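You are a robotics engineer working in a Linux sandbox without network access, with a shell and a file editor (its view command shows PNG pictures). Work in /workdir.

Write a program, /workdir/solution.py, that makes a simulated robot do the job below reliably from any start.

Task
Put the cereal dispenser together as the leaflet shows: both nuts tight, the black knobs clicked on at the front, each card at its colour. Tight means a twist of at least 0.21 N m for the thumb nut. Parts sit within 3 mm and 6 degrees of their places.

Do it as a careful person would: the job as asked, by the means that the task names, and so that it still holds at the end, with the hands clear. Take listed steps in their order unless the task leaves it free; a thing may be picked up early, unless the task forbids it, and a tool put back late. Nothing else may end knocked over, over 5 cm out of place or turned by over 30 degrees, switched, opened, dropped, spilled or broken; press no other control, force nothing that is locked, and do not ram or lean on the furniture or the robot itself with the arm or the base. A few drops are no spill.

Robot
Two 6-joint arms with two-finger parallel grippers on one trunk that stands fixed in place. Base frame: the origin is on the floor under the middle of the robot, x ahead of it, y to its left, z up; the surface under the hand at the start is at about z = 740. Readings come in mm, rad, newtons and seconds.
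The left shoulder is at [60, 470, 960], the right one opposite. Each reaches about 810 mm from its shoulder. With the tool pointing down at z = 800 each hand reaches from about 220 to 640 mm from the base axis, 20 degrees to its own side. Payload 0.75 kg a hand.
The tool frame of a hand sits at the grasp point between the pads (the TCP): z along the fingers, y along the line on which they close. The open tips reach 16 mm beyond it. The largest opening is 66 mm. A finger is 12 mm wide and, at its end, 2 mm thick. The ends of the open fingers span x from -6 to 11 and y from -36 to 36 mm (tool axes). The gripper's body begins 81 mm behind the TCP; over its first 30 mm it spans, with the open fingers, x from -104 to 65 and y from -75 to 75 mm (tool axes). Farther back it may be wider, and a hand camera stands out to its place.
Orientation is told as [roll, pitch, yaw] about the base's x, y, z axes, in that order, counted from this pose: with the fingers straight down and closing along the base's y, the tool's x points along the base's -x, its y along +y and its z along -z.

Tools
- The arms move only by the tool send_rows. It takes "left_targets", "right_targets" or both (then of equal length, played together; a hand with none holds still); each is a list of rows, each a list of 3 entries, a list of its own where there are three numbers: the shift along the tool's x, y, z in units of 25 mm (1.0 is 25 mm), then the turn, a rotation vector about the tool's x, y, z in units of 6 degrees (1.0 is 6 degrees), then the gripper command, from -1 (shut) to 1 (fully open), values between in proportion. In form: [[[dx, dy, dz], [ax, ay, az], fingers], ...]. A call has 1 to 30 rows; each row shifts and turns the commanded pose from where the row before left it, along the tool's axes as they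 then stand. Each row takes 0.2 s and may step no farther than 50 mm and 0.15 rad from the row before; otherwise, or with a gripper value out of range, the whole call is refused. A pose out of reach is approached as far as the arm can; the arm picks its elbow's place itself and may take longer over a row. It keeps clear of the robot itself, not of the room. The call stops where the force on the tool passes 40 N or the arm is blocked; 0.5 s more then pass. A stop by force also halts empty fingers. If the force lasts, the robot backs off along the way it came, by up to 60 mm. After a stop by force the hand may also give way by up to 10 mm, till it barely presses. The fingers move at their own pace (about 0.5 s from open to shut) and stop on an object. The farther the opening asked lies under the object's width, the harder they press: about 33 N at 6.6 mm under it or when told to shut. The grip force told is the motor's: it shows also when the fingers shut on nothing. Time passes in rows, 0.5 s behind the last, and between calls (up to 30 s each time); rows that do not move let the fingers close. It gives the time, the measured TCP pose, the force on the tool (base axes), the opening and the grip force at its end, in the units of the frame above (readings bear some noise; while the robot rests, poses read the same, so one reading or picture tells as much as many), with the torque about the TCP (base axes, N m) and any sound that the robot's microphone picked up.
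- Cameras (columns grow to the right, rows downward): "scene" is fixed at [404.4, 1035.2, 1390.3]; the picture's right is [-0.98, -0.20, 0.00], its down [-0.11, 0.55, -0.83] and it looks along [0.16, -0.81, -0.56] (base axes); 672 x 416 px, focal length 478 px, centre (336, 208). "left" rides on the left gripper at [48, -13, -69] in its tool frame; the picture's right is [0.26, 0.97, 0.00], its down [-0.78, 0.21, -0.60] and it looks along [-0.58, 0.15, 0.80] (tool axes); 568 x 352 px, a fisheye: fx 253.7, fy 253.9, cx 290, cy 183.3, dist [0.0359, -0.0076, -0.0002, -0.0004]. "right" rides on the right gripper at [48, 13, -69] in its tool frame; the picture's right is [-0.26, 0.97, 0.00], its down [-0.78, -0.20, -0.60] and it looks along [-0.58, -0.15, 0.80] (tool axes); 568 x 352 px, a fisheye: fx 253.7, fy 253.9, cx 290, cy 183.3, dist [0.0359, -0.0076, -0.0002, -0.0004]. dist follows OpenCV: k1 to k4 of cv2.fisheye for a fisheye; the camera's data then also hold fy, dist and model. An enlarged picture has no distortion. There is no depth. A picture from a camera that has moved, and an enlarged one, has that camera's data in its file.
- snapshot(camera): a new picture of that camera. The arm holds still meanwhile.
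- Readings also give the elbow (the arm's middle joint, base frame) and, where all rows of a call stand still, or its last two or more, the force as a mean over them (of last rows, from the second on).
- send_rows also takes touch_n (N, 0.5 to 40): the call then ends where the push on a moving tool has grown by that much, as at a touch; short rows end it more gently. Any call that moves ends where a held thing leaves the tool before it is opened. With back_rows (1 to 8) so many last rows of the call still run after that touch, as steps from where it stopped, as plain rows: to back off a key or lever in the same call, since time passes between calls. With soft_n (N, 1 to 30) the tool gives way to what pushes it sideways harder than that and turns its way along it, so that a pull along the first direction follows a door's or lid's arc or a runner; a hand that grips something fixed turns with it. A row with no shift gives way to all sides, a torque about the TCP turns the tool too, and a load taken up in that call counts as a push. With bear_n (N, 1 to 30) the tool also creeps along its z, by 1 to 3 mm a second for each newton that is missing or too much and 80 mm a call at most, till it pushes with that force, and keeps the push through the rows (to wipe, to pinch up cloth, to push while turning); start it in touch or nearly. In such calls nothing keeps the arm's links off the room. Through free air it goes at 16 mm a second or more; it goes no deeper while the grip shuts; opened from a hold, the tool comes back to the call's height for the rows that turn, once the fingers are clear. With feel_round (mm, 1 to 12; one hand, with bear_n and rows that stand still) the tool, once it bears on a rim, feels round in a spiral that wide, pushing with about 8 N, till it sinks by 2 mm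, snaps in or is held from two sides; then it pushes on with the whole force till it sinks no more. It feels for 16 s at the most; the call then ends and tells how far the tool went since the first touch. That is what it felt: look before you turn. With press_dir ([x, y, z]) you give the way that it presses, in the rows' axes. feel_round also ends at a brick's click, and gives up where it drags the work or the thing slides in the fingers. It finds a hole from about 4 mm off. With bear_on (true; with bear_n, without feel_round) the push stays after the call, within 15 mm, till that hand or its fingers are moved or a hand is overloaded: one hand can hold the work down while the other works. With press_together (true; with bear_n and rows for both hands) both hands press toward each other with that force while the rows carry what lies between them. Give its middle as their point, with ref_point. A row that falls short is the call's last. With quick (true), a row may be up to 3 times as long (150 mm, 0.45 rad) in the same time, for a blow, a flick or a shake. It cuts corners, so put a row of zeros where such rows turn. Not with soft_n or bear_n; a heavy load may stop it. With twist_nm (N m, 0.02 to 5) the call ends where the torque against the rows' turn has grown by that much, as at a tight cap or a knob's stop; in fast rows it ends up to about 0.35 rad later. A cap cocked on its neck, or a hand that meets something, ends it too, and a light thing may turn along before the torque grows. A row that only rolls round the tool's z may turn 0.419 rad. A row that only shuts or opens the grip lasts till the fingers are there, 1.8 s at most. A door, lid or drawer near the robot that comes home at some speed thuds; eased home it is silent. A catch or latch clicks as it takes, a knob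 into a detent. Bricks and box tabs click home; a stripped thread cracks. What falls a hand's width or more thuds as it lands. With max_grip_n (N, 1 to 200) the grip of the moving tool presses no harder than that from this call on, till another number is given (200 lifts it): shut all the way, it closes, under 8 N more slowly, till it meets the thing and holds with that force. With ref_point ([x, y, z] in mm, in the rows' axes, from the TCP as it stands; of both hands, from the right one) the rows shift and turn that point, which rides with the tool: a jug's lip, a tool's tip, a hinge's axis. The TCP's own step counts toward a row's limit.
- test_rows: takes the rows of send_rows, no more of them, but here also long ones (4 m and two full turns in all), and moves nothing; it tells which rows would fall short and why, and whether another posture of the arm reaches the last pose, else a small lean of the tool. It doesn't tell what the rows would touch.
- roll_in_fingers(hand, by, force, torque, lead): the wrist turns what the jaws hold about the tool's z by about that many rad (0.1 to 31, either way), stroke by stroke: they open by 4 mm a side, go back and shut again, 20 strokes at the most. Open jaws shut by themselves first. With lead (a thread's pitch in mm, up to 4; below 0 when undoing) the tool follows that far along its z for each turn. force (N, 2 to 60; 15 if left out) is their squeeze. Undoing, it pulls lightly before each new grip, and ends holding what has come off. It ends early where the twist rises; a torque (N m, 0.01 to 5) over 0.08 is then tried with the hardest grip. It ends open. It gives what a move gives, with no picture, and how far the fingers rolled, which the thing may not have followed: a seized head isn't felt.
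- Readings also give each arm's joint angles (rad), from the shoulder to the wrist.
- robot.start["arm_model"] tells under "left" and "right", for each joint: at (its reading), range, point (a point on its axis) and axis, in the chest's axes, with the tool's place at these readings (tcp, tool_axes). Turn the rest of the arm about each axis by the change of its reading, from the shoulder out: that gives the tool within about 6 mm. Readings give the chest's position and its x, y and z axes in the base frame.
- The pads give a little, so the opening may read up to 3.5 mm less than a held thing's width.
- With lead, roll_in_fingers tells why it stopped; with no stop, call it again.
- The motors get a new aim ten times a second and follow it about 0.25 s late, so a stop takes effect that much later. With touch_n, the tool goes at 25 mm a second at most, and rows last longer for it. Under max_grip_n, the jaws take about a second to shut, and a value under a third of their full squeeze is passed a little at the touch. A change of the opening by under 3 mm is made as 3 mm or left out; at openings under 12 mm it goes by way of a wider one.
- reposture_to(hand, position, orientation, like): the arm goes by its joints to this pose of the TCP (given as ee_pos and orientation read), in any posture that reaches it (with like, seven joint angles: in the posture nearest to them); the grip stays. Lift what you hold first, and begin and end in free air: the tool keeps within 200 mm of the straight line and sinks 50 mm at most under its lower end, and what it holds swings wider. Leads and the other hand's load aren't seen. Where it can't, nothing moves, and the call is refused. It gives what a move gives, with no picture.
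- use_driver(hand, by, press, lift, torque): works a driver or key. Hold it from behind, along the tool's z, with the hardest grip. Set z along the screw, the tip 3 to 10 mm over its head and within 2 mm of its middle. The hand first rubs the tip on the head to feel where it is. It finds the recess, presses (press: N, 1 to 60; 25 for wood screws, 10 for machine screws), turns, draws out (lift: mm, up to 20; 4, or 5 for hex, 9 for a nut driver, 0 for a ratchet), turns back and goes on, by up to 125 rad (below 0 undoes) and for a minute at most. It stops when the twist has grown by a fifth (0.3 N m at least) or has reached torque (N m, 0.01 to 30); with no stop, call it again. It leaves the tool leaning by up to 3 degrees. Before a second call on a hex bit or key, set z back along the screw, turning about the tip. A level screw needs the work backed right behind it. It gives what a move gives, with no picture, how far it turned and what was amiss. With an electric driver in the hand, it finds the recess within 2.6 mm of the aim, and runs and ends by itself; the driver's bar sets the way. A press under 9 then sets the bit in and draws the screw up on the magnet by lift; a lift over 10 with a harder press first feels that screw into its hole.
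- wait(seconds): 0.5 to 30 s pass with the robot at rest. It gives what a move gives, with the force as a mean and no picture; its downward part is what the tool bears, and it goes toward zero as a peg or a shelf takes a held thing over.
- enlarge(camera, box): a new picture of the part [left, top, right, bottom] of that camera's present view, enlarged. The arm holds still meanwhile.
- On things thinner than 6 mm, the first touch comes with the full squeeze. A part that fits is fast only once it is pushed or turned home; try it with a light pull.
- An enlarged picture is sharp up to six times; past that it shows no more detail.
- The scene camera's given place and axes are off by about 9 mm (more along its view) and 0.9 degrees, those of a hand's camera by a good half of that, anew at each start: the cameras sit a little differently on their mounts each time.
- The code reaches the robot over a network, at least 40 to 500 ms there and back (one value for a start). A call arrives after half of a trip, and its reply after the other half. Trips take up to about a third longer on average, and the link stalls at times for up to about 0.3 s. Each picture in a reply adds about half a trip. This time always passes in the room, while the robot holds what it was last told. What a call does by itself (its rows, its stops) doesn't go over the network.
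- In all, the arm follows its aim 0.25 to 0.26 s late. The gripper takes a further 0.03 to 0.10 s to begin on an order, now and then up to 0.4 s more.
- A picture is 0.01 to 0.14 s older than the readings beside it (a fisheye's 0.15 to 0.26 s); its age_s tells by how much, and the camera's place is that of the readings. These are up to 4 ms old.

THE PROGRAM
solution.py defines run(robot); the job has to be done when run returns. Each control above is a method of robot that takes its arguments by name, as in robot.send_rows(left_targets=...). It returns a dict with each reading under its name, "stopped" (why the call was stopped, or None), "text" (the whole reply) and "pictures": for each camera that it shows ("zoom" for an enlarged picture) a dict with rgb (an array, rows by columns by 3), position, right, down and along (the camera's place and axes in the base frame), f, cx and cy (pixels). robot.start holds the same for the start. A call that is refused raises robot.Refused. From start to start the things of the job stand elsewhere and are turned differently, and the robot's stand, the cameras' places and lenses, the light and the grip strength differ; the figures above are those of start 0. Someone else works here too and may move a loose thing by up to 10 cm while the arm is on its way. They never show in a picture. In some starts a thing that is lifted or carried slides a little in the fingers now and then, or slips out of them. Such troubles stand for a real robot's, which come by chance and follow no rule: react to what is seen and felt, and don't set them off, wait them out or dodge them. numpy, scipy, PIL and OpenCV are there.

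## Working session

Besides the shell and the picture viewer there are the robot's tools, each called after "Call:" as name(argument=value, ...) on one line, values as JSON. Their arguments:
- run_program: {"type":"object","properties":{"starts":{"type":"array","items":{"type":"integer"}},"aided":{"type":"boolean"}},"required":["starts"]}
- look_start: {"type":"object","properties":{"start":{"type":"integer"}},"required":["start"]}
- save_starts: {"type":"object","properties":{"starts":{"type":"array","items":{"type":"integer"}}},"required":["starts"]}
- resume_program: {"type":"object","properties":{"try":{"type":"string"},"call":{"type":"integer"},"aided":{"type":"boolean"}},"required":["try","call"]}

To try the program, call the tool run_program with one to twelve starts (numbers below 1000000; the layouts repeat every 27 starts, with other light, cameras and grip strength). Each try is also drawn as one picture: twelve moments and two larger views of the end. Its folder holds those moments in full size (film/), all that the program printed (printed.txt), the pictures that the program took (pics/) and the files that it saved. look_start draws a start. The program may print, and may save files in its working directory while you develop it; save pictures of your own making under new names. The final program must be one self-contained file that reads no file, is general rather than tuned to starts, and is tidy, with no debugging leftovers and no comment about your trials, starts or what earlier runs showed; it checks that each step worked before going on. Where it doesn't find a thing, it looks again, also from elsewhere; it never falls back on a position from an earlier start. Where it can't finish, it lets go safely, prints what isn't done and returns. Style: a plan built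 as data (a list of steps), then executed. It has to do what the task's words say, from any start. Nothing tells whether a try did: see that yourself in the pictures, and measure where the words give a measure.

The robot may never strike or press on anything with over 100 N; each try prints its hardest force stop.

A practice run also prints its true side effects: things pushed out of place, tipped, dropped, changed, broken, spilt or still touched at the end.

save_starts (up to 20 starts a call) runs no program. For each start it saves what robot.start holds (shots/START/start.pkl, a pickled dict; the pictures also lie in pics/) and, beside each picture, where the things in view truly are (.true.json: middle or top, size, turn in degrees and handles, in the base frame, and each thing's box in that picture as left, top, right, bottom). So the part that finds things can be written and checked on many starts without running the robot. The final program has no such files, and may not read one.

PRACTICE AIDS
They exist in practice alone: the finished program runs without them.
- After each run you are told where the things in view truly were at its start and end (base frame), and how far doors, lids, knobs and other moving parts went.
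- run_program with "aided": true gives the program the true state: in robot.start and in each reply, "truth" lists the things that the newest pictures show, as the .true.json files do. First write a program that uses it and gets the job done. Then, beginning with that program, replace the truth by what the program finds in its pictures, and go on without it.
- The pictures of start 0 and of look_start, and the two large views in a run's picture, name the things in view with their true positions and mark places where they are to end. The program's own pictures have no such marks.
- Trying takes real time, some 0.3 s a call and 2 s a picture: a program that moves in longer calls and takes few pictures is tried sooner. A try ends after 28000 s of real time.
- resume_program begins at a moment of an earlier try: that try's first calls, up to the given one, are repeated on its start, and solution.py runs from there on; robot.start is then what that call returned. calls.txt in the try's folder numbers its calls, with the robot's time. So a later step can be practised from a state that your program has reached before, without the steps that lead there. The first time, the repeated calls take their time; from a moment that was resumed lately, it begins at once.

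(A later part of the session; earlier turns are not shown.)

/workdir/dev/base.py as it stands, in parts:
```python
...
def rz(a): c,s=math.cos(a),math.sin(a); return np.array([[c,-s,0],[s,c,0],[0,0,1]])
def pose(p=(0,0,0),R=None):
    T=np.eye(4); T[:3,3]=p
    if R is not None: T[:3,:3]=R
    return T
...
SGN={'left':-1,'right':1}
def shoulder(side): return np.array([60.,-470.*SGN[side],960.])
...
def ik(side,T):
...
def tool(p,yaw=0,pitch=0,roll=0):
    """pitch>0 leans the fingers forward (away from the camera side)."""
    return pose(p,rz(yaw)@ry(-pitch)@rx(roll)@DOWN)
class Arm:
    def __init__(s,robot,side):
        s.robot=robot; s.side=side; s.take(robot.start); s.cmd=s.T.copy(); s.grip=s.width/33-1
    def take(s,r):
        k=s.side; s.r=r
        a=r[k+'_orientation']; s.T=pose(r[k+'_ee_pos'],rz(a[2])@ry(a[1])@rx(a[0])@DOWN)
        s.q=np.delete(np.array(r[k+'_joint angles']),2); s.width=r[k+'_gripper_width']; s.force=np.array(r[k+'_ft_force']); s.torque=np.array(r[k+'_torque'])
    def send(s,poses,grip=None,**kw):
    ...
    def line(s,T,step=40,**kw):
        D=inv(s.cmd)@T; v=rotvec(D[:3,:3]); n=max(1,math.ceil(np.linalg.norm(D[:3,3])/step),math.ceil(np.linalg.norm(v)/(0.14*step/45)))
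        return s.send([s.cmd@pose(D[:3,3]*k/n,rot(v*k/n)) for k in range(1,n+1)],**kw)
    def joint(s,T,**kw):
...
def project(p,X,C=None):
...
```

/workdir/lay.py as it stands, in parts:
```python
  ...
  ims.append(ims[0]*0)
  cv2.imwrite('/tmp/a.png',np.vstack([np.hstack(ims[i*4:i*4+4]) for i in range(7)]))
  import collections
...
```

```bash
cd /workdir; ls -la --time-style=full-iso runs/*/log.pkl runs/*/solution.py; cat runs/$(ls runs | tail -1)/printed.txt
```

```text
-rw-r--r-- 1 agent agent      544 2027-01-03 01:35:44.647985608 +0000 runs/003_start0/solution.py
-rw-r--r-- 1 agent agent     1967 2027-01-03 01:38:31.473306117 +0000 runs/004_start0/solution.py
-rw-r--r-- 1 agent agent 50280671 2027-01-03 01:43:09.929647267 +0000 runs/005_start12/log.pkl
-rw-r--r-- 1 agent agent     1863 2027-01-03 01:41:40.778494823 +0000 runs/005_start12/solution.py
-rw-r--r-- 1 agent agent 56565755 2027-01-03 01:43:19.285647715 +0000 runs/005_start16/log.pkl
-rw-r--r-- 1 agent agent     1863 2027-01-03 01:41:40.626658367 +0000 runs/005_start16/solution.py
-rw-r--r-- 1 agent agent 26711592 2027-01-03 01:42:31.333645422 +0000 runs/005_start2/log.pkl
-rw-r--r-- 1 agent agent     1863 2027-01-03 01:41:40.624516484 +0000 runs/005_start2/solution.py
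-rw-r--r-- 1 agent agent 58137020 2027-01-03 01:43:36.897648557 +0000 runs/005_start25/log.pkl
-rw-r--r-- 1 agent agent     1863 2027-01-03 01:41:40.632523216 +0000 runs/005_start25/solution.py
crumb pan [-0.5  0.1 -0.3] [-0.001 -0.005 -0.001 -0.005 -0.001  0.004]
crumb pan [-0.3  0.3 -0. ] [ 0.001  0.016 -0.005 -0.006  0.012  0.003]
skip bridge board 0 -0.2
bridge board [-0.  -0.2 -0. ] [ 0.004 -0.013  0.007 -0.014  0.001  0.011]
cereal chute [-0.3  0.6 -0.3] [-0.003  0.015 -0.007  0.009 -0.01  -0.002]
cereal chute [-0.3 -0.2  0.2] [ 0.001 -0.01  -0.002  0.007  0.012 -0.01 ]
cereal chute [0.4 0.3 0.1] [-0.005  0.01   0.014  0.015 -0.011 -0.011]
cereal chute [-0.2  0.  -0.3] [ 0.005  0.044 -0.024 -0.    -0.004  0.009]
cereal chute [-0.2  0.2  0.4] [-0.    -0.002 -0.002  0.004  0.008 -0.009]
cereal chute [-0.1  0.6  0.1] [-0.021 -0.005 -0.023  0.017  0.01  -0.028]
paddle wheel [0.  0.5 0.2] [ 0.003  0.003 -0.013  0.004  0.011  0.002]
paddle wheel [-0.8  0.1  0.3] [ 0.012 -0.001 -0.02  -0.012  0.019  0.019]
paddle wheel [0.  0.1 0.2] [-0.005  0.002 -0.007  0.01   0.009 -0.015]
paddle wheel [-0.2  0.3 -0.3] [-0.001  0.023 -0.03   0.022  0.033 -0.017]
paddle wheel [-0.5  0.2 -0.1] [ 0.001  0.001 -0.005  0.001  0.005 -0.01 ]
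paddle wheel [0.2 0.5 0.5] [-0.011  0.    -0.024  0.019  0.016 -0.026]
cereal hopper [-0.3  0.6 -0. ] [ 0.004  0.019 -0.03   0.003  0.021  0.003]
cereal hopper [-0.5 -0.3  0.8] [ 0.008  0.051 -0.023 -0.008  0.014  0.015]
cereal hopper [-0.1  0.4  0.6] [-0.001  0.026 -0.04   0.009  0.025 -0.006]
cereal hopper [0.1 0.4 0.4] [ 0.002  0.036 -0.03   0.011  0.036 -0.006]
cereal hopper [-0.4 -0.1  0.5] [ 0.005  0.023 -0.035  0.003  0.022 -0.003]
cereal hopper [-0.4  0.6 -0.5] [-0.009  0.051 -0.038  0.027  0.02  -0.028]
hopper lid [-0.3  0.   0.3] [ 0.005  0.047 -0.014  0.007  0.014  0.006]
hopper lid [-0.2  0.2 -0.2] [ 0.007  0.026 -0.029  0.023  0.041 -0.011]
cereal stand [-0.2  0.4  1.1] [-0.003  0.008 -0.003  0.001  0.005  0.005]
cereal stand [-0.1  0.3  0.2] [ 0.004  0.044 -0.026 -0.012  0.022  0.013]
cereal stand [0.1 0.2 0.7] [-0.007  0.009 -0.016  0.012  0.015 -0.013]
cereal stand [-0.3  0.5 -0.1] [-0.004  0.036 -0.031  0.013  0.03  -0.014]
cereal stand [0.5 0.5 0.2] [-0.006  0.023 -0.048  0.012  0.034 -0.022]
cereal stand [-0.1  0.6 -0.5] [-0.011  0.05  -0.049  0.03   0.027 -0.039]
name card [-0.4 -0.3 -0.4] [-0.004 -0.015 -0.008  0.008  0.007 -0.011]
name card [-0.4 -0.3 -0.3] [-0.008 -0.021 -0.01   0.005  0.007 -0.002]
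name card [-0.3 -0.1  0.1] [ 0.003  0.007  0.011  0.005 -0.003 -0.003]
name card [ 0.1 -0.1 -0.3] [-0.1    0.236 -0.157  0.069  0.049 -0.121]
name card [-0.6 -0.2 -0.4] [ 0.043  0.097 -0.114 -0.054  0.132  0.083]
name card [-0.6 -0.2  0.2] [-0.058  0.062 -0.107  0.085  0.11  -0.153]
name card [-0.2  0.4  0. ] [ 0.029  0.127 -0.118 -0.025  0.143  0.049]
name card [ 0.   0.4 -0.2] [ 0.062  0.136 -0.152 -0.044  0.179  0.08 ]
```

```bash
cd /workdir; df -h /workdir | tail -1; cat > dev/show.py <<'EOF'
import numpy as np, cv2
def tile(ims,out='/tmp/a.png',cols=3,labels=None,scale=1):
    ims=[cv2.resize(i,None,fx=scale,fy=scale,interpolation=cv2.INTER_AREA if scale<1 else cv2.INTER_CUBIC) if scale!=1 else i for i in ims]
    h=max(i.shape[0] for i in ims);w=max(i.shape[1] for i in ims);rows=(len(ims)+cols-1)//cols
    m=np.zeros((h*rows,w*cols,3),np.uint8)
    for k,i in enumerate(ims):
        if i.ndim==2: i=np.dstack([i]*3)
        y,x=k//cols*h,k%cols*w; m[y:y+i.shape[0],x:x+i.shape[1]]=i
        if labels: cv2.putText(m,str(labels[k]),(x+4,y+16),0,0.5,(0,0,0),3); cv2.putText(m,str(labels[k]),(x+4,y+16),0,0.5,(255,255,0),1)
    cv2.imwrite(out,m[:,:,::-1])
EOF
python3 - <<'EOF'
import sys; sys.path.insert(0,'dev')
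from show import *; import pickle
L=pickle.load(open('runs/005_start25/log.pkl','rb'))
z=[(i,l) for i,l in enumerate(L) if 'dist' not in l['pic']]
s=[(i,l) for i,l in z if l['tag'] in('cereal chute','paddle wheel')]
tile([l['pic']['rgb'] for i,l in s],'/tmp/a.png',4,[i for i,l in s],0.8)
s=[(i,l) for i,l in z if l['tag'] not in('cereal chute','paddle wheel','name card')]
tile([l['pic']['rgb'] for i,l in s],'/tmp/b.png',5,[i for i,l in s],0.68)
EOF
```

```text
/dev/vda        252G  1.8G   80G   3% /
```

View /tmp/a.png

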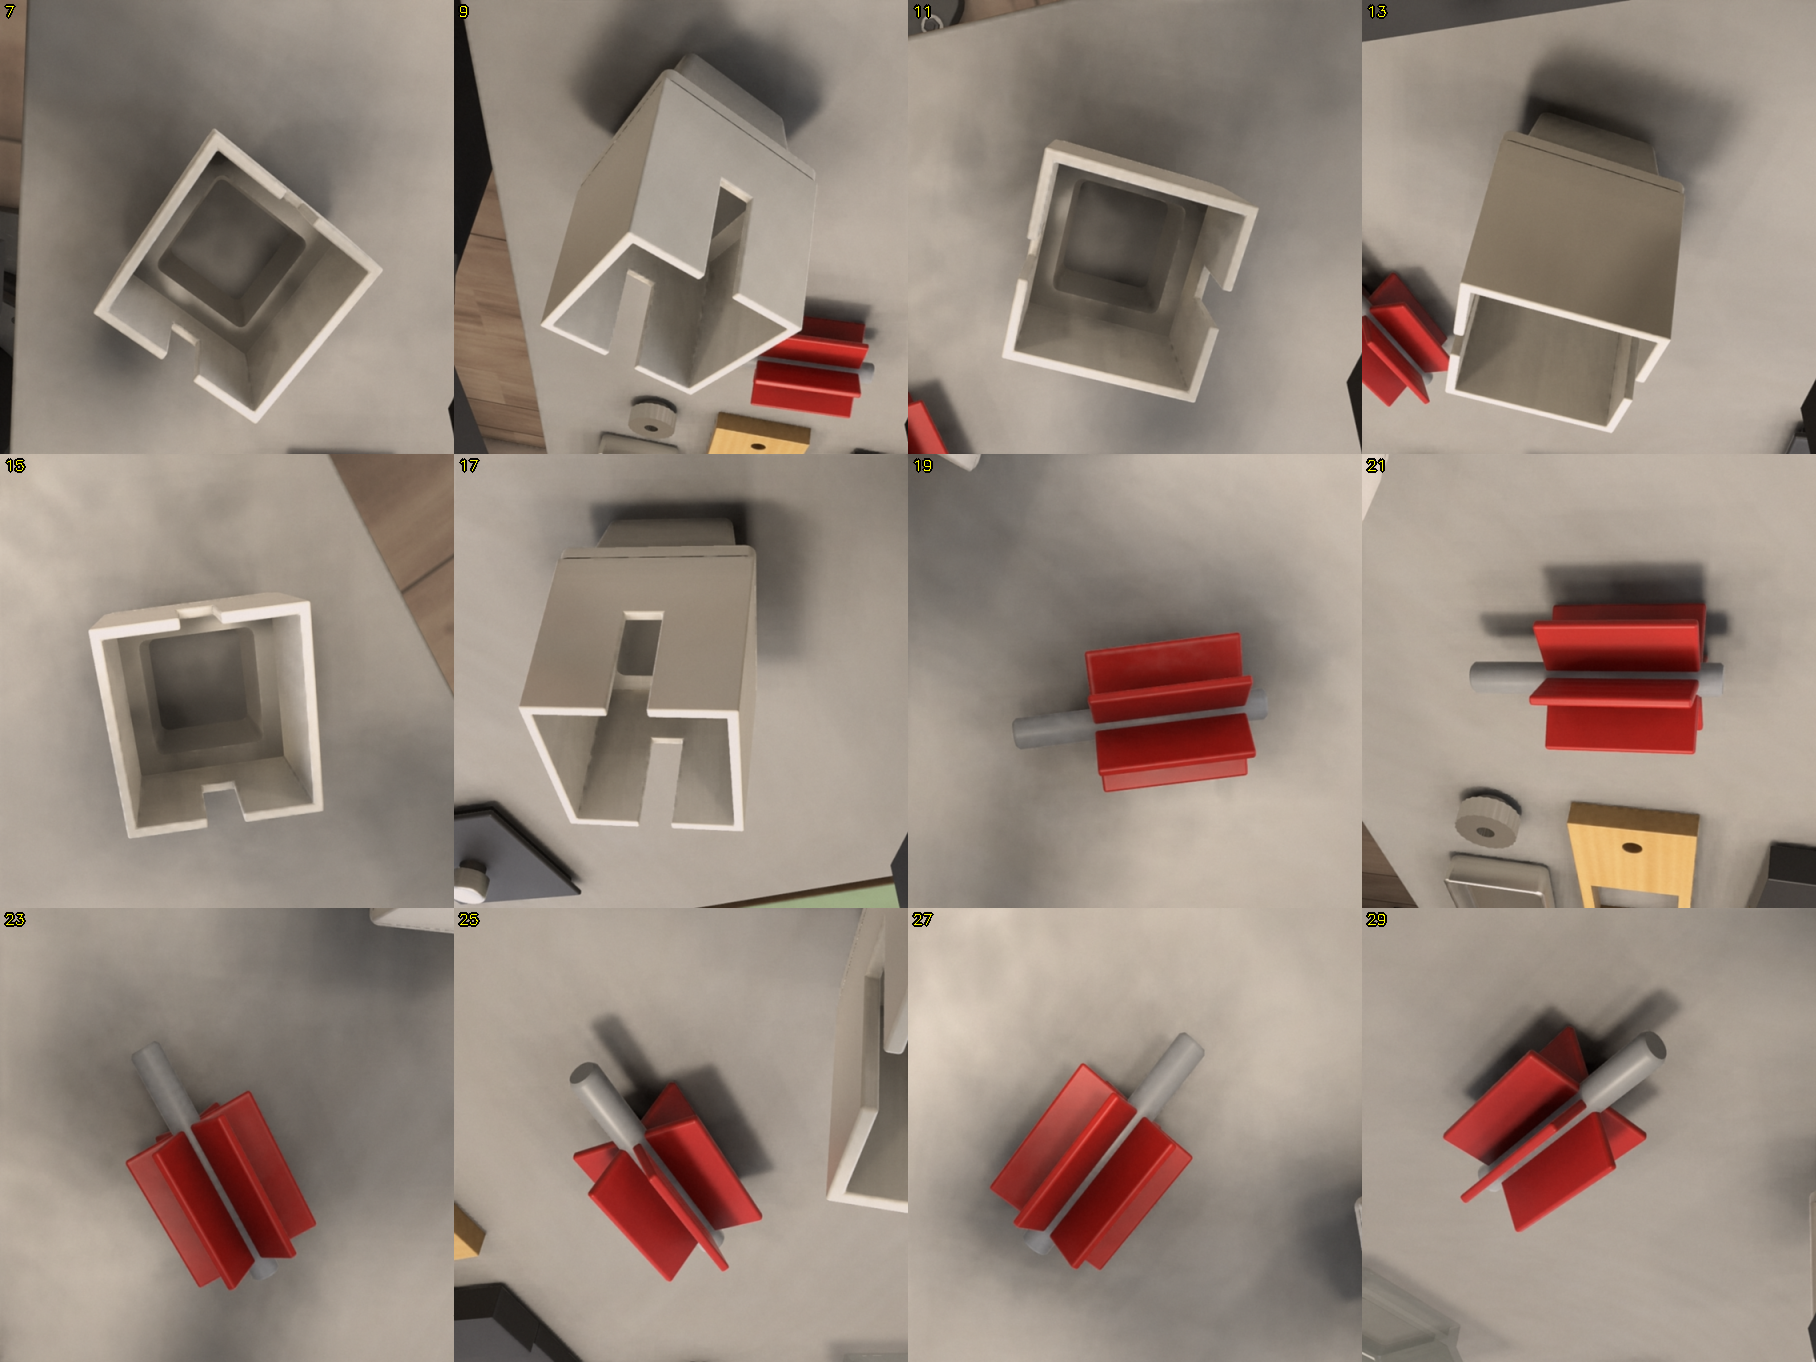

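View /tmp/b.png

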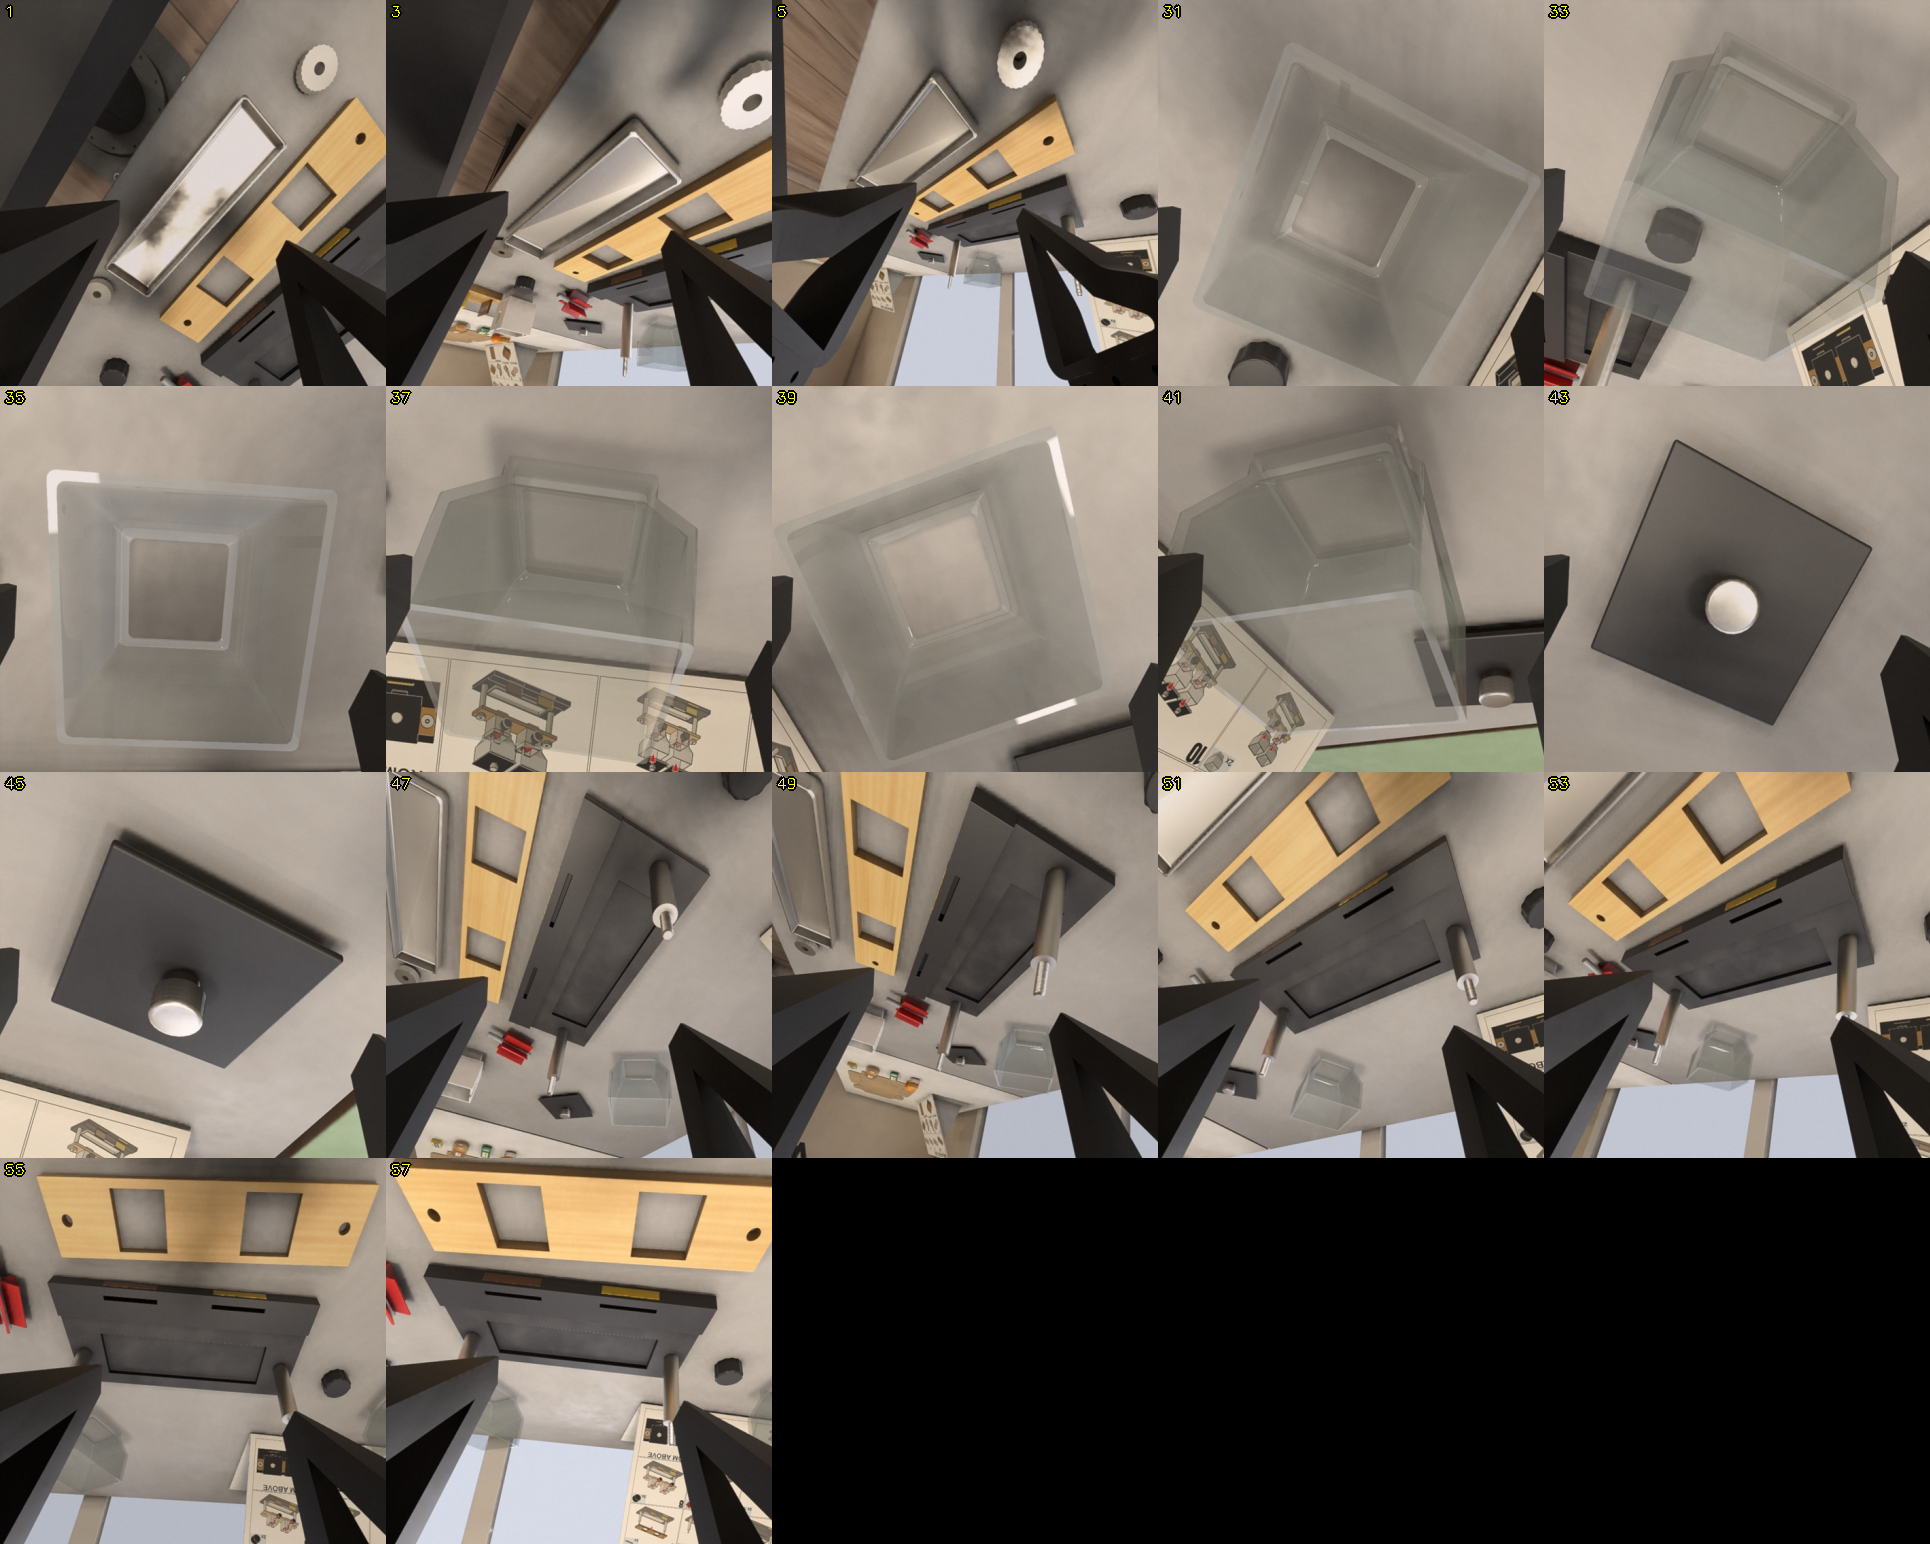

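```bash
cd /workdir; python3 - <<'EOF'
import sys; sys.path.insert(0,'dev')
from show import *; import pickle
L=pickle.load(open('runs/005_start16/log.pkl','rb'))
z=[(i,l) for i,l in enumerate(L) if 'dist' not in l['pic']]
s=[(i,l) for i,l in z if l['tag'] in('thumb nut','wheel knob','name card')][:8]
tile([l['pic']['rgb'] for i,l in s],'/tmp/a.png',4,[i for i,l in s],0.7)
EOF
cat > solution.py <<'EOF'
import sys; sys.path.insert(0,'/workdir/dev')
from base import *
def run(robot):
    A={k:Arm(robot,k) for k in('left','right')}
    L,R=A['left'],A['right']
    T=robot.start['truth']
    st=[t for t in T if t['name']=='cereal stand'][0]
    S=pose(st['centre'][:2]+[740],rz(math.radians(st['yaw'])))
    L.joint(tool([300,470,1050]))
    # leaflet close-ups
    L.joint(tool([450,380,960],0,0.6))
    robot.snapshot(camera='left')
    for b in ([180,100,400,300],[280,120,400,220],[190,120,310,220],[280,180,400,280],[190,180,310,280]): robot.enlarge(camera='left',box=b)
    L.joint(tool([300,470,1050]))
    post=(S@[125,20,100,1])[:3]
    v=post-shoulder('right'); az=math.atan2(v[1],v[0])
    R.joint(tool(post+[0,0,100],az,0.5)); R.line(tool(post+[0,0,-20],az,0.5),step=15)
    robot.snapshot(camera='right')
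    r=R.send([R.cmd]*4,grip=-1); print(R.width,R.force)
    for k in range(8):
        R.line(pose([0,-12,0])@R.cmd,step=5); print(R.T[:3,3],R.cmd[:3,3].round(),R.force)
    for k in range(4):
        R.line(pose([0,0,10])@R.cmd,step=5); print(R.T[:3,3],R.cmd[:3,3].round(),R.force)
    robot.snapshot(camera='right');robot.snapshot(camera='scene')
    R.line(pose([0,0,-40])@R.cmd,step=5)
    R.send([R.cmd]*4,grip=1)
    R.line(pose([0,0,150])@R.cmd)
EOF
```

```text
(no output)
```

View /tmp/a.png

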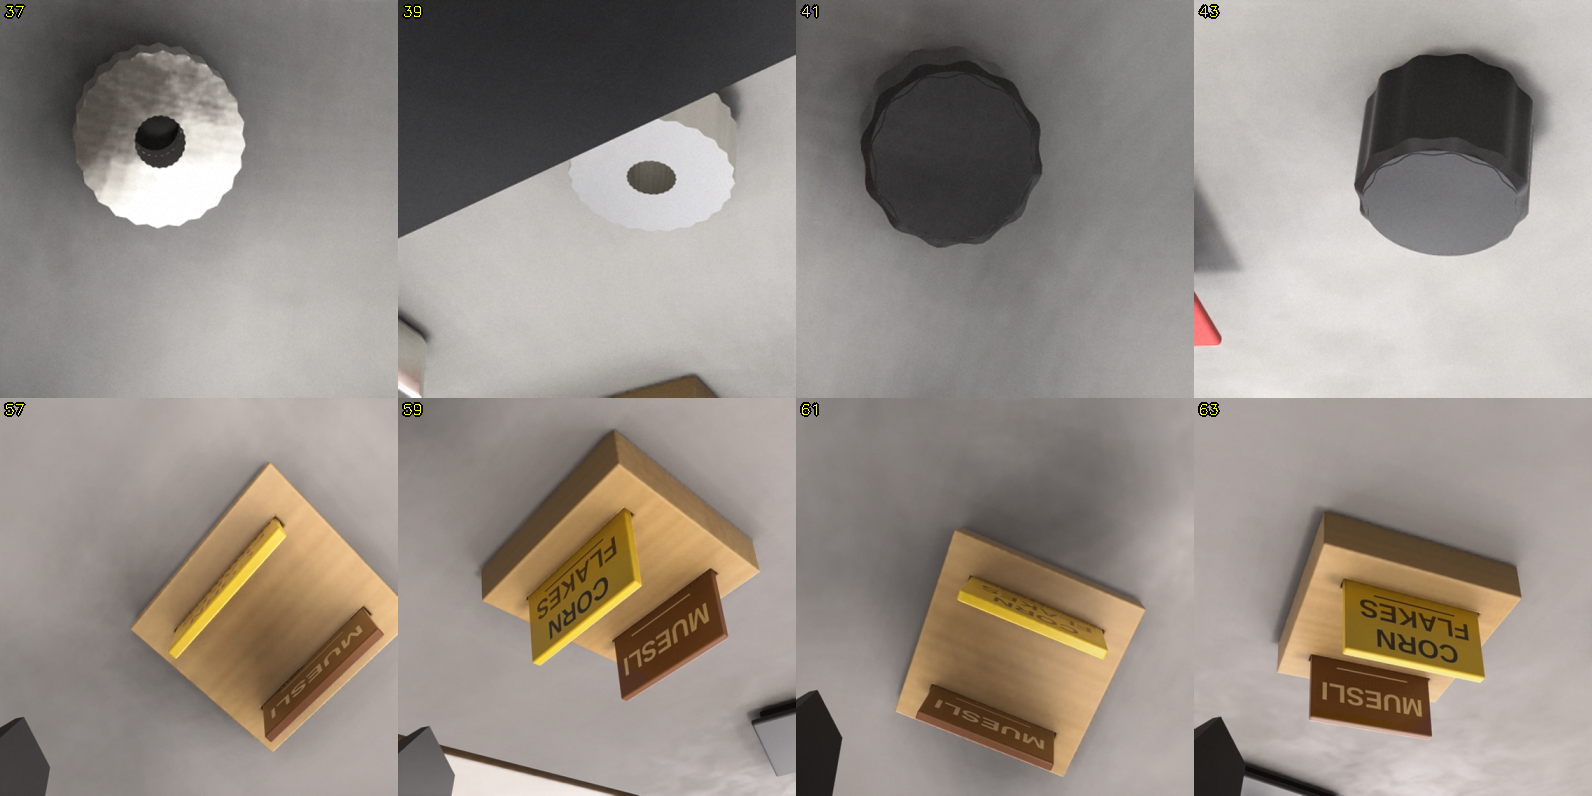

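Call:
run_program(starts=[25], aided=true)

```text
start 25: the program ran to its end; ended at 39 s after 30 calls; force stops 0; side effects: none; picture: runs/006_start25/film.png
truly, at the start (base frame, mm): cereal stand middle [476.0, -27.0, 806.0], turned -92.0 degrees; crumb pan middle [274.0, -30.0, 749.0], turned -92.0 degrees; bridge board middle [355.0, -7.0, 746.0], turned -89.0 degrees; cereal chute middle [285.0, 343.0, 782.0], turned -27.0 degrees; paddle wheel middle [343.0, 236.0, 760.0], turned -84.0 degrees; cereal hopper middle [545.0, 289.0, 789.0], turned -7.0 degrees; hopper lid middle [514.0, 459.0, 756.0], turned 169.0 degrees; cereal chute middle [356.0, -324.0, 782.0], turned -89.0 degrees; paddle wheel middle [420.0, -224.0, 760.0], turned -105.0 degrees; cereal hopper middle [651.0, -184.0, 789.0], turned 121.0 degrees; hopper lid middle [586.0, -399.0, 756.0], turned -137.0 degrees; name card middle [273.0, -410.0, 766.0], turned -93.0 degrees; name card middle [321.0, -413.0, 766.0], turned -93.0 degrees; thumb nut middle [283.0, 122.0, 747.0], turned -111.0 degrees; wheel knob middle [522.0, 180.0, 751.0], turned -54.0 degrees; thumb nut middle [255.0, -161.0, 747.0], turned -88.0 degrees
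truly, at the end (base frame, mm): cereal stand middle [484.0, -119.0, 806.0], turned -92.0 degrees; crumb pan middle [274.0, -30.0, 749.0], turned -92.0 degrees; bridge board middle [355.0, -7.0, 746.0], turned -89.0 degrees; cereal chute middle [285.0, 343.0, 782.0], turned -27.0 degrees; paddle wheel middle [343.0, 236.0, 760.0], turned -84.0 degrees; cereal hopper middle [545.0, 289.0, 789.0], turned -7.0 degrees; hopper lid middle [514.0, 459.0, 756.0], turned 169.0 degrees; cereal chute middle [356.0, -324.0, 782.0], turned -89.0 degrees; paddle wheel middle [419.0, -282.0, 760.0], turned -93.0 degrees; cereal hopper middle [651.0, -184.0, 789.0], turned 121.0 degrees; hopper lid middle [586.0, -399.0, 756.0], turned -137.0 degrees; name card middle [273.0, -410.0, 766.0], turned -93.0 degrees; name card middle [321.0, -413.0, 766.0], turned -93.0 degrees; thumb nut middle [283.0, 122.0, 747.0], turned -111.0 degrees; wheel knob middle [522.0, 180.0, 751.0], turned -54.0 degrees; thumb nut middle [255.0, -161.0, 747.0], turned -88.0 degrees
17.9 [-0.2  4.6  6.6]
[ 491.  -146.3  828. ] [ 492. -165.  820.] [15.9 20.9  1.6]
[ 486.7 -153.6  827.3] [ 492. -177.  820.] [12.4 21.6  1.4]
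[ 483.9 -162.5  825.7] [ 492. -189.  820.] [ 9.5 22.5  1.9]
[ 481.8 -175.8  822.9] [ 492. -201.  820.] [ 6.5 20.9  2.4]
[ 481.2 -188.4  820.3] [ 492. -213.  820.] [ 1.8 16.9  1.6]
[ 480.7 -200.5  817.3] [ 492. -225.  820.] [ 5.4 16.5 -0.2]
[ 481.8 -214.8  815.6] [ 492. -237.  820.] [ 2.8 15.6 -0.1]
[ 481.4 -227.2  814.2] [ 492. -249.  820.] [ 6.9 16.7 -0.1]
[ 481.2 -234.9  814.2] [ 492. -249.  830.] [ 9.9 14.3 -8.6]
[ 479.  -240.7  814.7] [ 492. -249.  840.] [  8.   11.  -14.4]
[ 476.7 -244.1  817.1] [ 492. -249.  850.] [  5.5   8.8 -17.8]
[ 475.1 -245.8  824.9] [ 492. -249.  860.] [  1.3   7.5 -18. ]
```

```bash
cd /workdir; P=runs/006_start25/pics; ls $P | grep png; python3 - <<'EOF'
import sys,glob; sys.path.insert(0,'dev')
from show import *
f=sorted(glob.glob('runs/006_start25/pics/*.png'))[3:]
ims=[cv2.imread(x)[:,:,::-1] for x in f]
ims=[i[::-1,::-1] if k<6 else i for k,i in enumerate(ims)]
tile(ims[1:6]+ims[-1:],'/tmp/a.png',3)
EOF
```

```text
000_left.png
000_right.png
000_scene.png
003_left.png
004_zoom.png
006_zoom.png
007_zoom.png
008_zoom.png
009_zoom.png
014_right.png
031_right.png
032_scene.png
```

View /tmp/a.png

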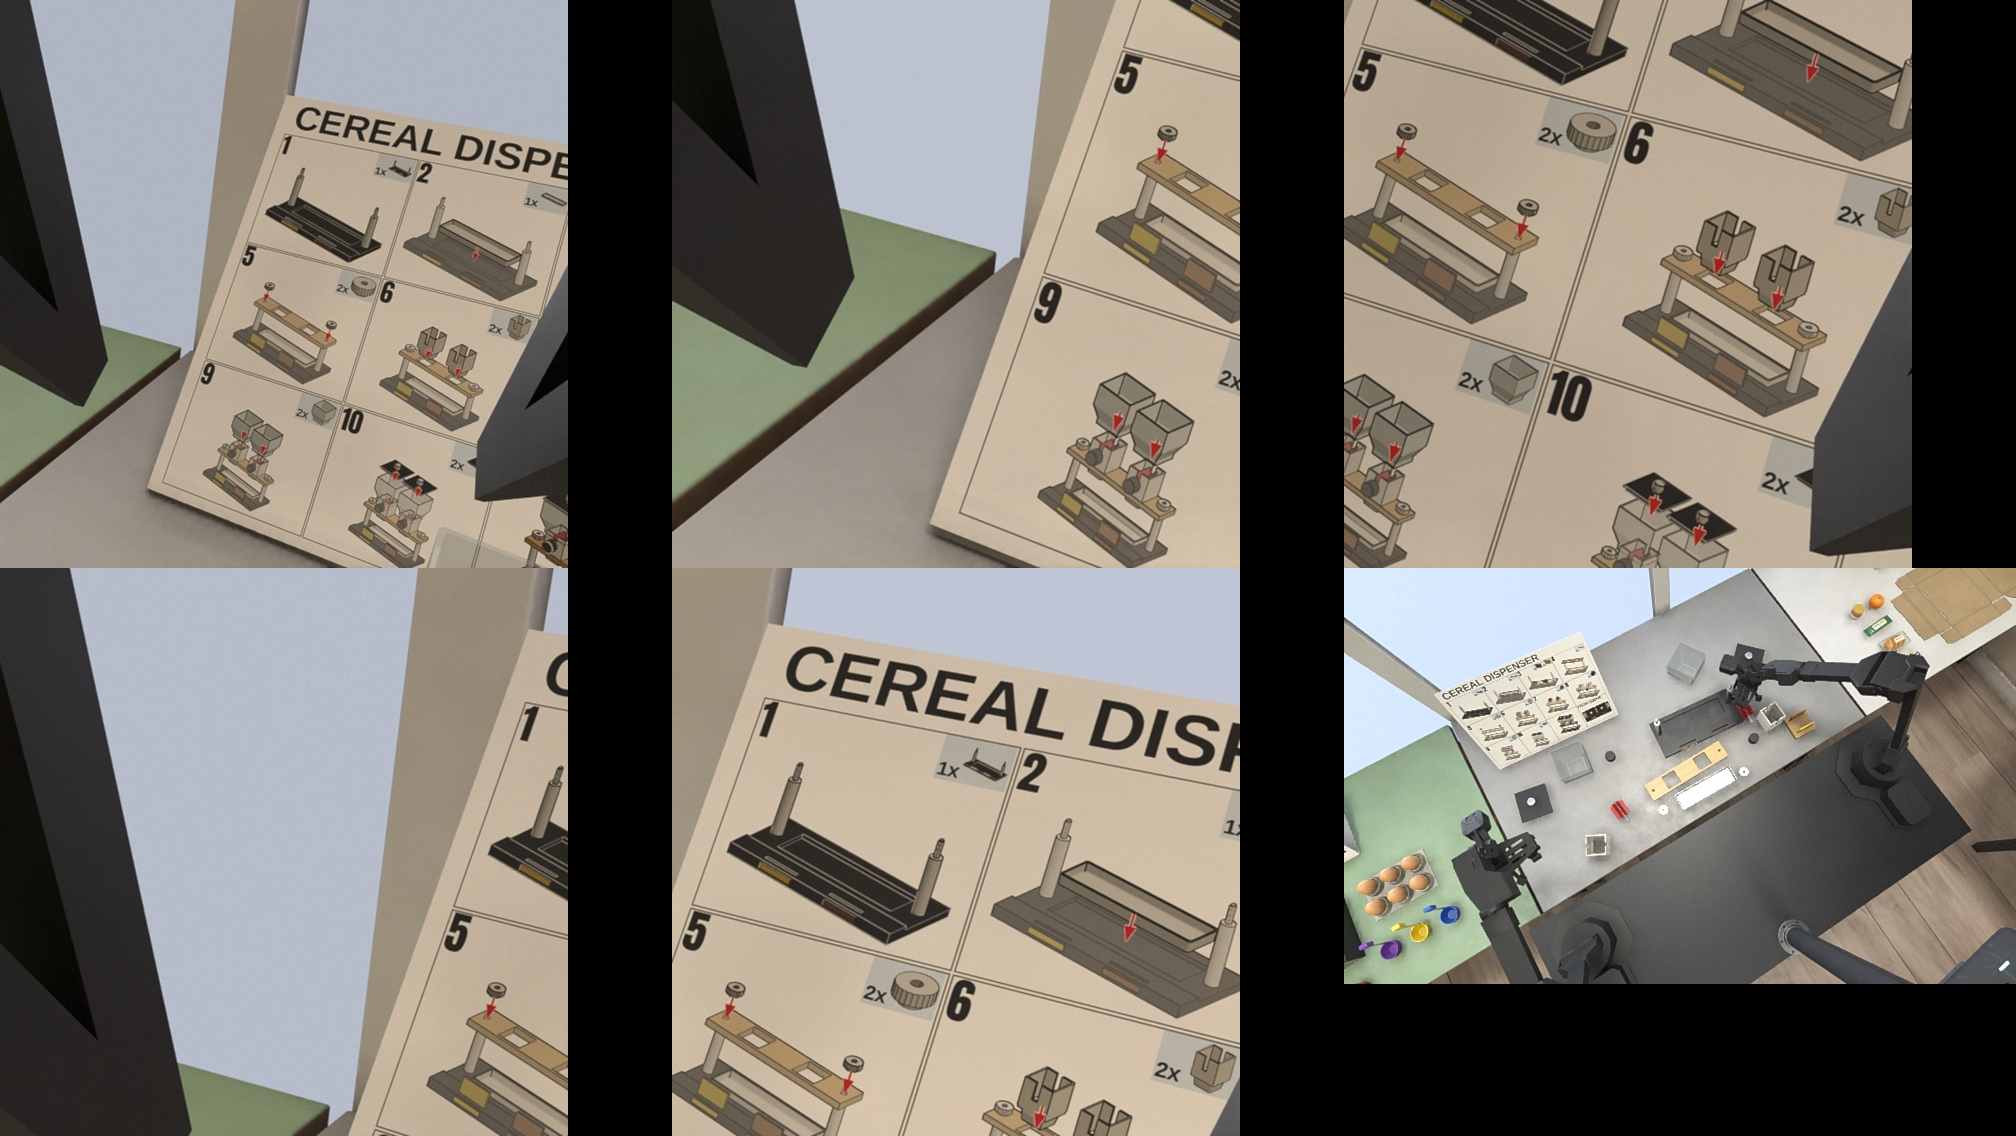

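```bash
cd /workdir; cat > dev/meas.py <<'EOF'
# manual measuring aids
import sys; sys.path.insert(0,'/workdir/dev')
from base import *; from show import *
import json,glob
def loadpics(run,kind=None):
    out=[]
    for f in sorted(glob.glob(f'/workdir/runs/{run}/pics/*.png')):
        j=json.load(open(f[:-4]+'.json')); j={k:(np.array(v) if isinstance(v,list) else v) for k,v in j.items()}
        j['rgb']=cv2.imread(f)[:,:,::-1].copy(); j['file']=f.split('/')[-1]
        if kind is None or kind in f.split('/')[-1]: out.append(j)
    return out
EOF
cat > solution.py <<'EOF'
import sys; sys.path.insert(0,'/workdir/dev')
from base import *
def run(robot):
    A={k:Arm(robot,k) for k in('left','right')}
    log=[]
    def shot(a,Xs=(),tag=''):
        a.take(robot.wait(seconds=0.5))
        r=robot.snapshot(camera=a.side); p=r['pictures'][a.side]
        log.append(dict(tag=tag,side=a.side,q=a.q,T=a.T,cmd=a.cmd,pic=p,width=a.width))
        for X,half in Xs:
            u=project(p,X)[0]; h=half*253/np.linalg.norm(X-p['position'])
            box=[max(0,u[0]-h),max(0,u[1]-h),min(568,u[0]+h),min(352,u[1]+h)]
            if box[2]-box[0]<20 or box[3]-box[1]<20: continue
            z=robot.enlarge(camera=a.side,box=[int(b) for b in box])['pictures']['zoom']
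            log.append(dict(tag=tag,side=a.side,q=a.q,T=a.T,cmd=a.cmd,pic=z,width=a.width))
    T=robot.start['truth']
    L,R=A['left'],A['right']
    st=[t for t in T if t['name']=='cereal stand'][0]
    rng=np.random.default_rng(1)
    for a,b in((L,R),(R,L)):
        b.joint(tool([300,-520*SGN[b.side],1050]))
        n=0
        while n<22:
            X=np.array(st['centre'])+[rng.uniform(-70,0),0,-40]
            v=X-shoulder(a.side); az=math.atan2(v[1],v[0])
            Tt=tool([0,0,0],az+rng.uniform(-1.4,1.4),rng.uniform(-.3,.7),rng.uniform(-.4,.4))
            Tt[:3,3]=X-Tt[:3,:3]@(np.array([48,13*SGN[a.side],-69])+np.array([-.36,-.09*SGN[a.side],.93])*rng.uniform(240,400))
            q=ik(a.side,Tt)
            if q is None or Tt[2,3]<915 or q[4]<.4 or q[2]<.5 or Tt[0,3]<220: continue
            n+=1
            a.joint(Tt); shot(a,[(X,150)],'stand')
        a.joint(tool([300,-470*SGN[a.side],1050],0,0.0))
        for g in(1,.5,0,-.5,-1):
            a.send([a.cmd]*2,grip=g); shot(a,[],'fingers')
        a.send([a.cmd]*2,grip=1)
    # hand seen from outside
    L.joint(tool([330,230,1000],-1.57,1.2))
    for yaw in(0,1.57,2.3):
        R.joint(tool([330,-60,950],yaw,0)); shot(L,[(R.T[:3,3]+[0,0,90],170),(R.T[:3,3]+[0,0,30],70)],'hand'); log[-1]['other']=R.T
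    pickle.dump((log,T),open('log.pkl','wb'))
EOF
```

```text
(no output)
```

Call:
run_program(starts=[12,25,52], aided=true)

```text
start 12: the program ran to its end; ended at 227 s after 228 calls; force stops 0; side effects: none; picture: runs/007_start12/film.png
truly, at the start (base frame, mm): cereal stand middle [478.0, -21.0, 806.0], turned -88.0 degrees; crumb pan middle [281.0, -30.0, 749.0], turned -87.0 degrees; bridge board middle [361.0, -20.0, 746.0], turned -90.0 degrees; cereal chute middle [434.0, 191.0, 782.0], turned -86.0 degrees; paddle wheel middle [301.0, 215.0, 760.0], turned -75.0 degrees; cereal hopper middle [555.0, 230.0, 789.0], turned -115.0 degrees; hopper lid middle [313.0, 354.0, 756.0], turned 156.0 degrees; cereal chute middle [622.0, -3.0, 782.0], turned -59.0 degrees; paddle wheel middle [310.0, -257.0, 760.0], turned -110.0 degrees; cereal hopper middle [664.0, -247.0, 789.0], turned 153.0 degrees; hopper lid middle [627.0, -460.0, 756.0], turned 151.0 degrees; name card middle [344.0, -432.0, 766.0], turned -63.0 degrees; name card middle [387.0, -410.0, 766.0], turned -63.0 degrees; thumb nut middle [276.0, 109.0, 747.0], turned -110.0 degrees; wheel knob middle [440.0, 278.0, 751.0], turned -76.0 degrees; thumb nut middle [266.0, -338.0, 747.0], turned -15.0 degrees
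truly, at the end (base frame, mm): cereal stand middle [478.0, -21.0, 806.0], turned -88.0 degrees; crumb pan middle [281.0, -30.0, 749.0], turned -87.0 degrees; bridge board middle [361.0, -20.0, 746.0], turned -90.0 degrees; cereal chute middle [434.0, 191.0, 782.0], turned -86.0 degrees; paddle wheel middle [301.0, 215.0, 760.0], turned -75.0 degrees; cereal hopper middle [555.0, 230.0, 789.0], turned -115.0 degrees; hopper lid middle [313.0, 354.0, 756.0], turned 156.0 degrees; cereal chute middle [622.0, -3.0, 782.0], turned -59.0 degrees; paddle wheel middle [310.0, -257.0, 760.0], turned -110.0 degrees; cereal hopper middle [664.0, -247.0, 789.0], turned 153.0 degrees; hopper lid middle [627.0, -460.0, 756.0], turned 151.0 degrees; name card middle [344.0, -432.0, 766.0], turned -63.0 degrees; name card middle [387.0, -410.0, 766.0], turned -63.0 degrees; thumb nut middle [276.0, 109.0, 747.0], turned -110.0 degrees; wheel knob middle [440.0, 278.0, 751.0], turned -76.0 degrees; thumb nut middle [266.0, -338.0, 747.0], turned -15.0 degrees

start 25: the program ran to its end; ended at 268 s after 228 calls; force stops 0; side effects: none; picture: runs/007_start25/film.png
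truly, at the start (base frame, mm): cereal stand middle [476.0, -27.0, 806.0], turned -92.0 degrees; crumb pan middle [274.0, -30.0, 749.0], turned -92.0 degrees; bridge board middle [355.0, -7.0, 746.0], turned -89.0 degrees; cereal chute middle [285.0, 343.0, 782.0], turned -27.0 degrees; paddle wheel middle [343.0, 236.0, 760.0], turned -84.0 degrees; cereal hopper middle [545.0, 289.0, 789.0], turned -7.0 degrees; hopper lid middle [514.0, 459.0, 756.0], turned 169.0 degrees; cereal chute middle [356.0, -324.0, 782.0], turned -89.0 degrees; paddle wheel middle [420.0, -224.0, 760.0], turned -105.0 degrees; cereal hopper middle [651.0, -184.0, 789.0], turned 121.0 degrees; hopper lid middle [586.0, -399.0, 756.0], turned -137.0 degrees; name card middle [273.0, -410.0, 766.0], turned -93.0 degrees; name card middle [321.0, -413.0, 766.0], turned -93.0 degrees; thumb nut middle [283.0, 122.0, 747.0], turned -111.0 degrees; wheel knob middle [522.0, 180.0, 751.0], turned -54.0 degrees; thumb nut middle [255.0, -161.0, 747.0], turned -88.0 degrees
truly, at the end (base frame, mm): cereal stand middle [476.0, -27.0, 806.0], turned -92.0 degrees; crumb pan middle [274.0, -30.0, 749.0], turned -92.0 degrees; bridge board middle [355.0, -7.0, 746.0], turned -89.0 degrees; cereal chute middle [285.0, 343.0, 782.0], turned -27.0 degrees; paddle wheel middle [343.0, 236.0, 760.0], turned -84.0 degrees; cereal hopper middle [545.0, 289.0, 789.0], turned -7.0 degrees; hopper lid middle [514.0, 459.0, 756.0], turned 169.0 degrees; cereal chute middle [356.0, -324.0, 782.0], turned -89.0 degrees; paddle wheel middle [420.0, -224.0, 760.0], turned -105.0 degrees; cereal hopper middle [651.0, -184.0, 789.0], turned 121.0 degrees; hopper lid middle [586.0, -399.0, 756.0], turned -137.0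 degrees; name card middle [273.0, -410.0, 766.0], turned -93.0 degrees; name card middle [321.0, -413.0, 766.0], turned -93.0 degrees; thumb nut middle [283.0, 122.0, 747.0], turned -111.0 degrees; wheel knob middle [522.0, 180.0, 751.0], turned -54.0 degrees; thumb nut middle [255.0, -161.0, 747.0], turned -88.0 degrees

start 52: the program crashed; ended at 0 s after 1 calls; force stops 0; side effects: none; picture: runs/007_start52/film.png
truly, at the start (base frame, mm): cereal stand middle [476.0, -27.0, 806.0], turned -92.0 degrees; crumb pan middle [274.0, -30.0, 749.0], turned -92.0 degrees; bridge board middle [355.0, -7.0, 746.0], turned -89.0 degrees; cereal chute middle [286.0, 343.0, 782.0], turned -27.0 degrees; paddle wheel middle [343.0, 236.0, 760.0], turned -84.0 degrees; cereal hopper middle [545.0, 289.0, 789.0], turned -7.0 degrees; hopper lid middle [514.0, 459.0, 756.0], turned 169.0 degrees; cereal chute middle [356.0, -324.0, 782.0], turned -89.0 degrees; paddle wheel middle [420.0, -225.0, 760.0], turned -105.0 degrees; cereal hopper middle [650.0, -185.0, 789.0], turned 121.0 degrees; hopper lid middle [586.0, -399.0, 756.0], turned -137.0 degrees; name card middle [273.0, -410.0, 766.0], turned -93.0 degrees; name card middle [321.0, -413.0, 766.0], turned -93.0 degrees; thumb nut middle [283.0, 122.0, 747.0], turned -111.0 degrees; wheel knob middle [522.0, 180.0, 751.0], turned -54.0 degrees; thumb nut middle [255.0, -161.0, 747.0], turned -88.0 degrees
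truly, at the end (base frame, mm): cereal stand middle [476.0, -27.0, 806.0], turned -92.0 degrees; crumb pan middle [274.0, -30.0, 749.0], turned -92.0 degrees; bridge board middle [355.0, -7.0, 746.0], turned -89.0 degrees; cereal chute middle [286.0, 343.0, 782.0], turned -27.0 degrees; paddle wheel middle [343.0, 236.0, 760.0], turned -84.0 degrees; cereal hopper middle [545.0, 289.0, 789.0], turned -7.0 degrees; hopper lid middle [514.0, 459.0, 756.0], turned 169.0 degrees; cereal chute middle [356.0, -324.0, 782.0], turned -89.0 degrees; paddle wheel middle [420.0, -225.0, 760.0], turned -105.0 degrees; cereal hopper middle [650.0, -185.0, 789.0], turned 121.0 degrees; hopper lid middle [586.0, -399.0, 756.0], turned -137.0 degrees; name card middle [273.0, -410.0, 766.0], turned -93.0 degrees; name card middle [321.0, -413.0, 766.0], turned -93.0 degrees; thumb nut middle [283.0, 122.0, 747.0], turned -111.0 degrees; wheel knob middle [522.0, 180.0, 751.0], turned -54.0 degrees; thumb nut middle [255.0, -161.0, 747.0], turned -88.0 degrees
Traceback (most recent call last):
  File "solution.py", line 21, in run
    b.joint(tool([300,-520*SGN[b.side],1050]))
    ~~~~~~~^^^^^^^^^^^^^^^^^^^^^^^^^^^^^^^^^^^
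  File "/workdir/dev/base.py", line 70, in joint
    return s.send(P,**kw)
           ~~~~~~^^^^^^^^
  File "/workdir/dev/base.py", line 53, in send
    r=s.robot.send_rows(**{s.side+'_targets':rows},**kw); s.take(r); s.cmd=c
Refused: 1.003030303030303 is not a number from -1 to 1
```

```bash
cd /workdir; sed -i 's|s.grip=s.width/33-1|s.grip=min(1,s.width/33-1)|' dev/base.py; python3 - <<'EOF'
import sys; sys.path.insert(0,'dev')
from show import *; import pickle
L,T=pickle.load(open('runs/007_start12/log.pkl','rb'))
s=[(i,l) for i,l in enumerate(L) if l['tag']=='hand' and 'dist' not in l['pic']]
tile([l['pic']['rgb'] for i,l in s],'/tmp/a.png',3,[i for i,l in s],1)
s=[(i,l) for i,l in enumerate(L) if l['tag']=='fingers']
s=[s[k] for k in (0,2,4,5,7,9)]
tile([l['pic']['rgb'] for i,l in s],'/tmp/b.png',3,[(i,l['width']) for i,l in s],1)
EOF
```

```text
(no output)
```

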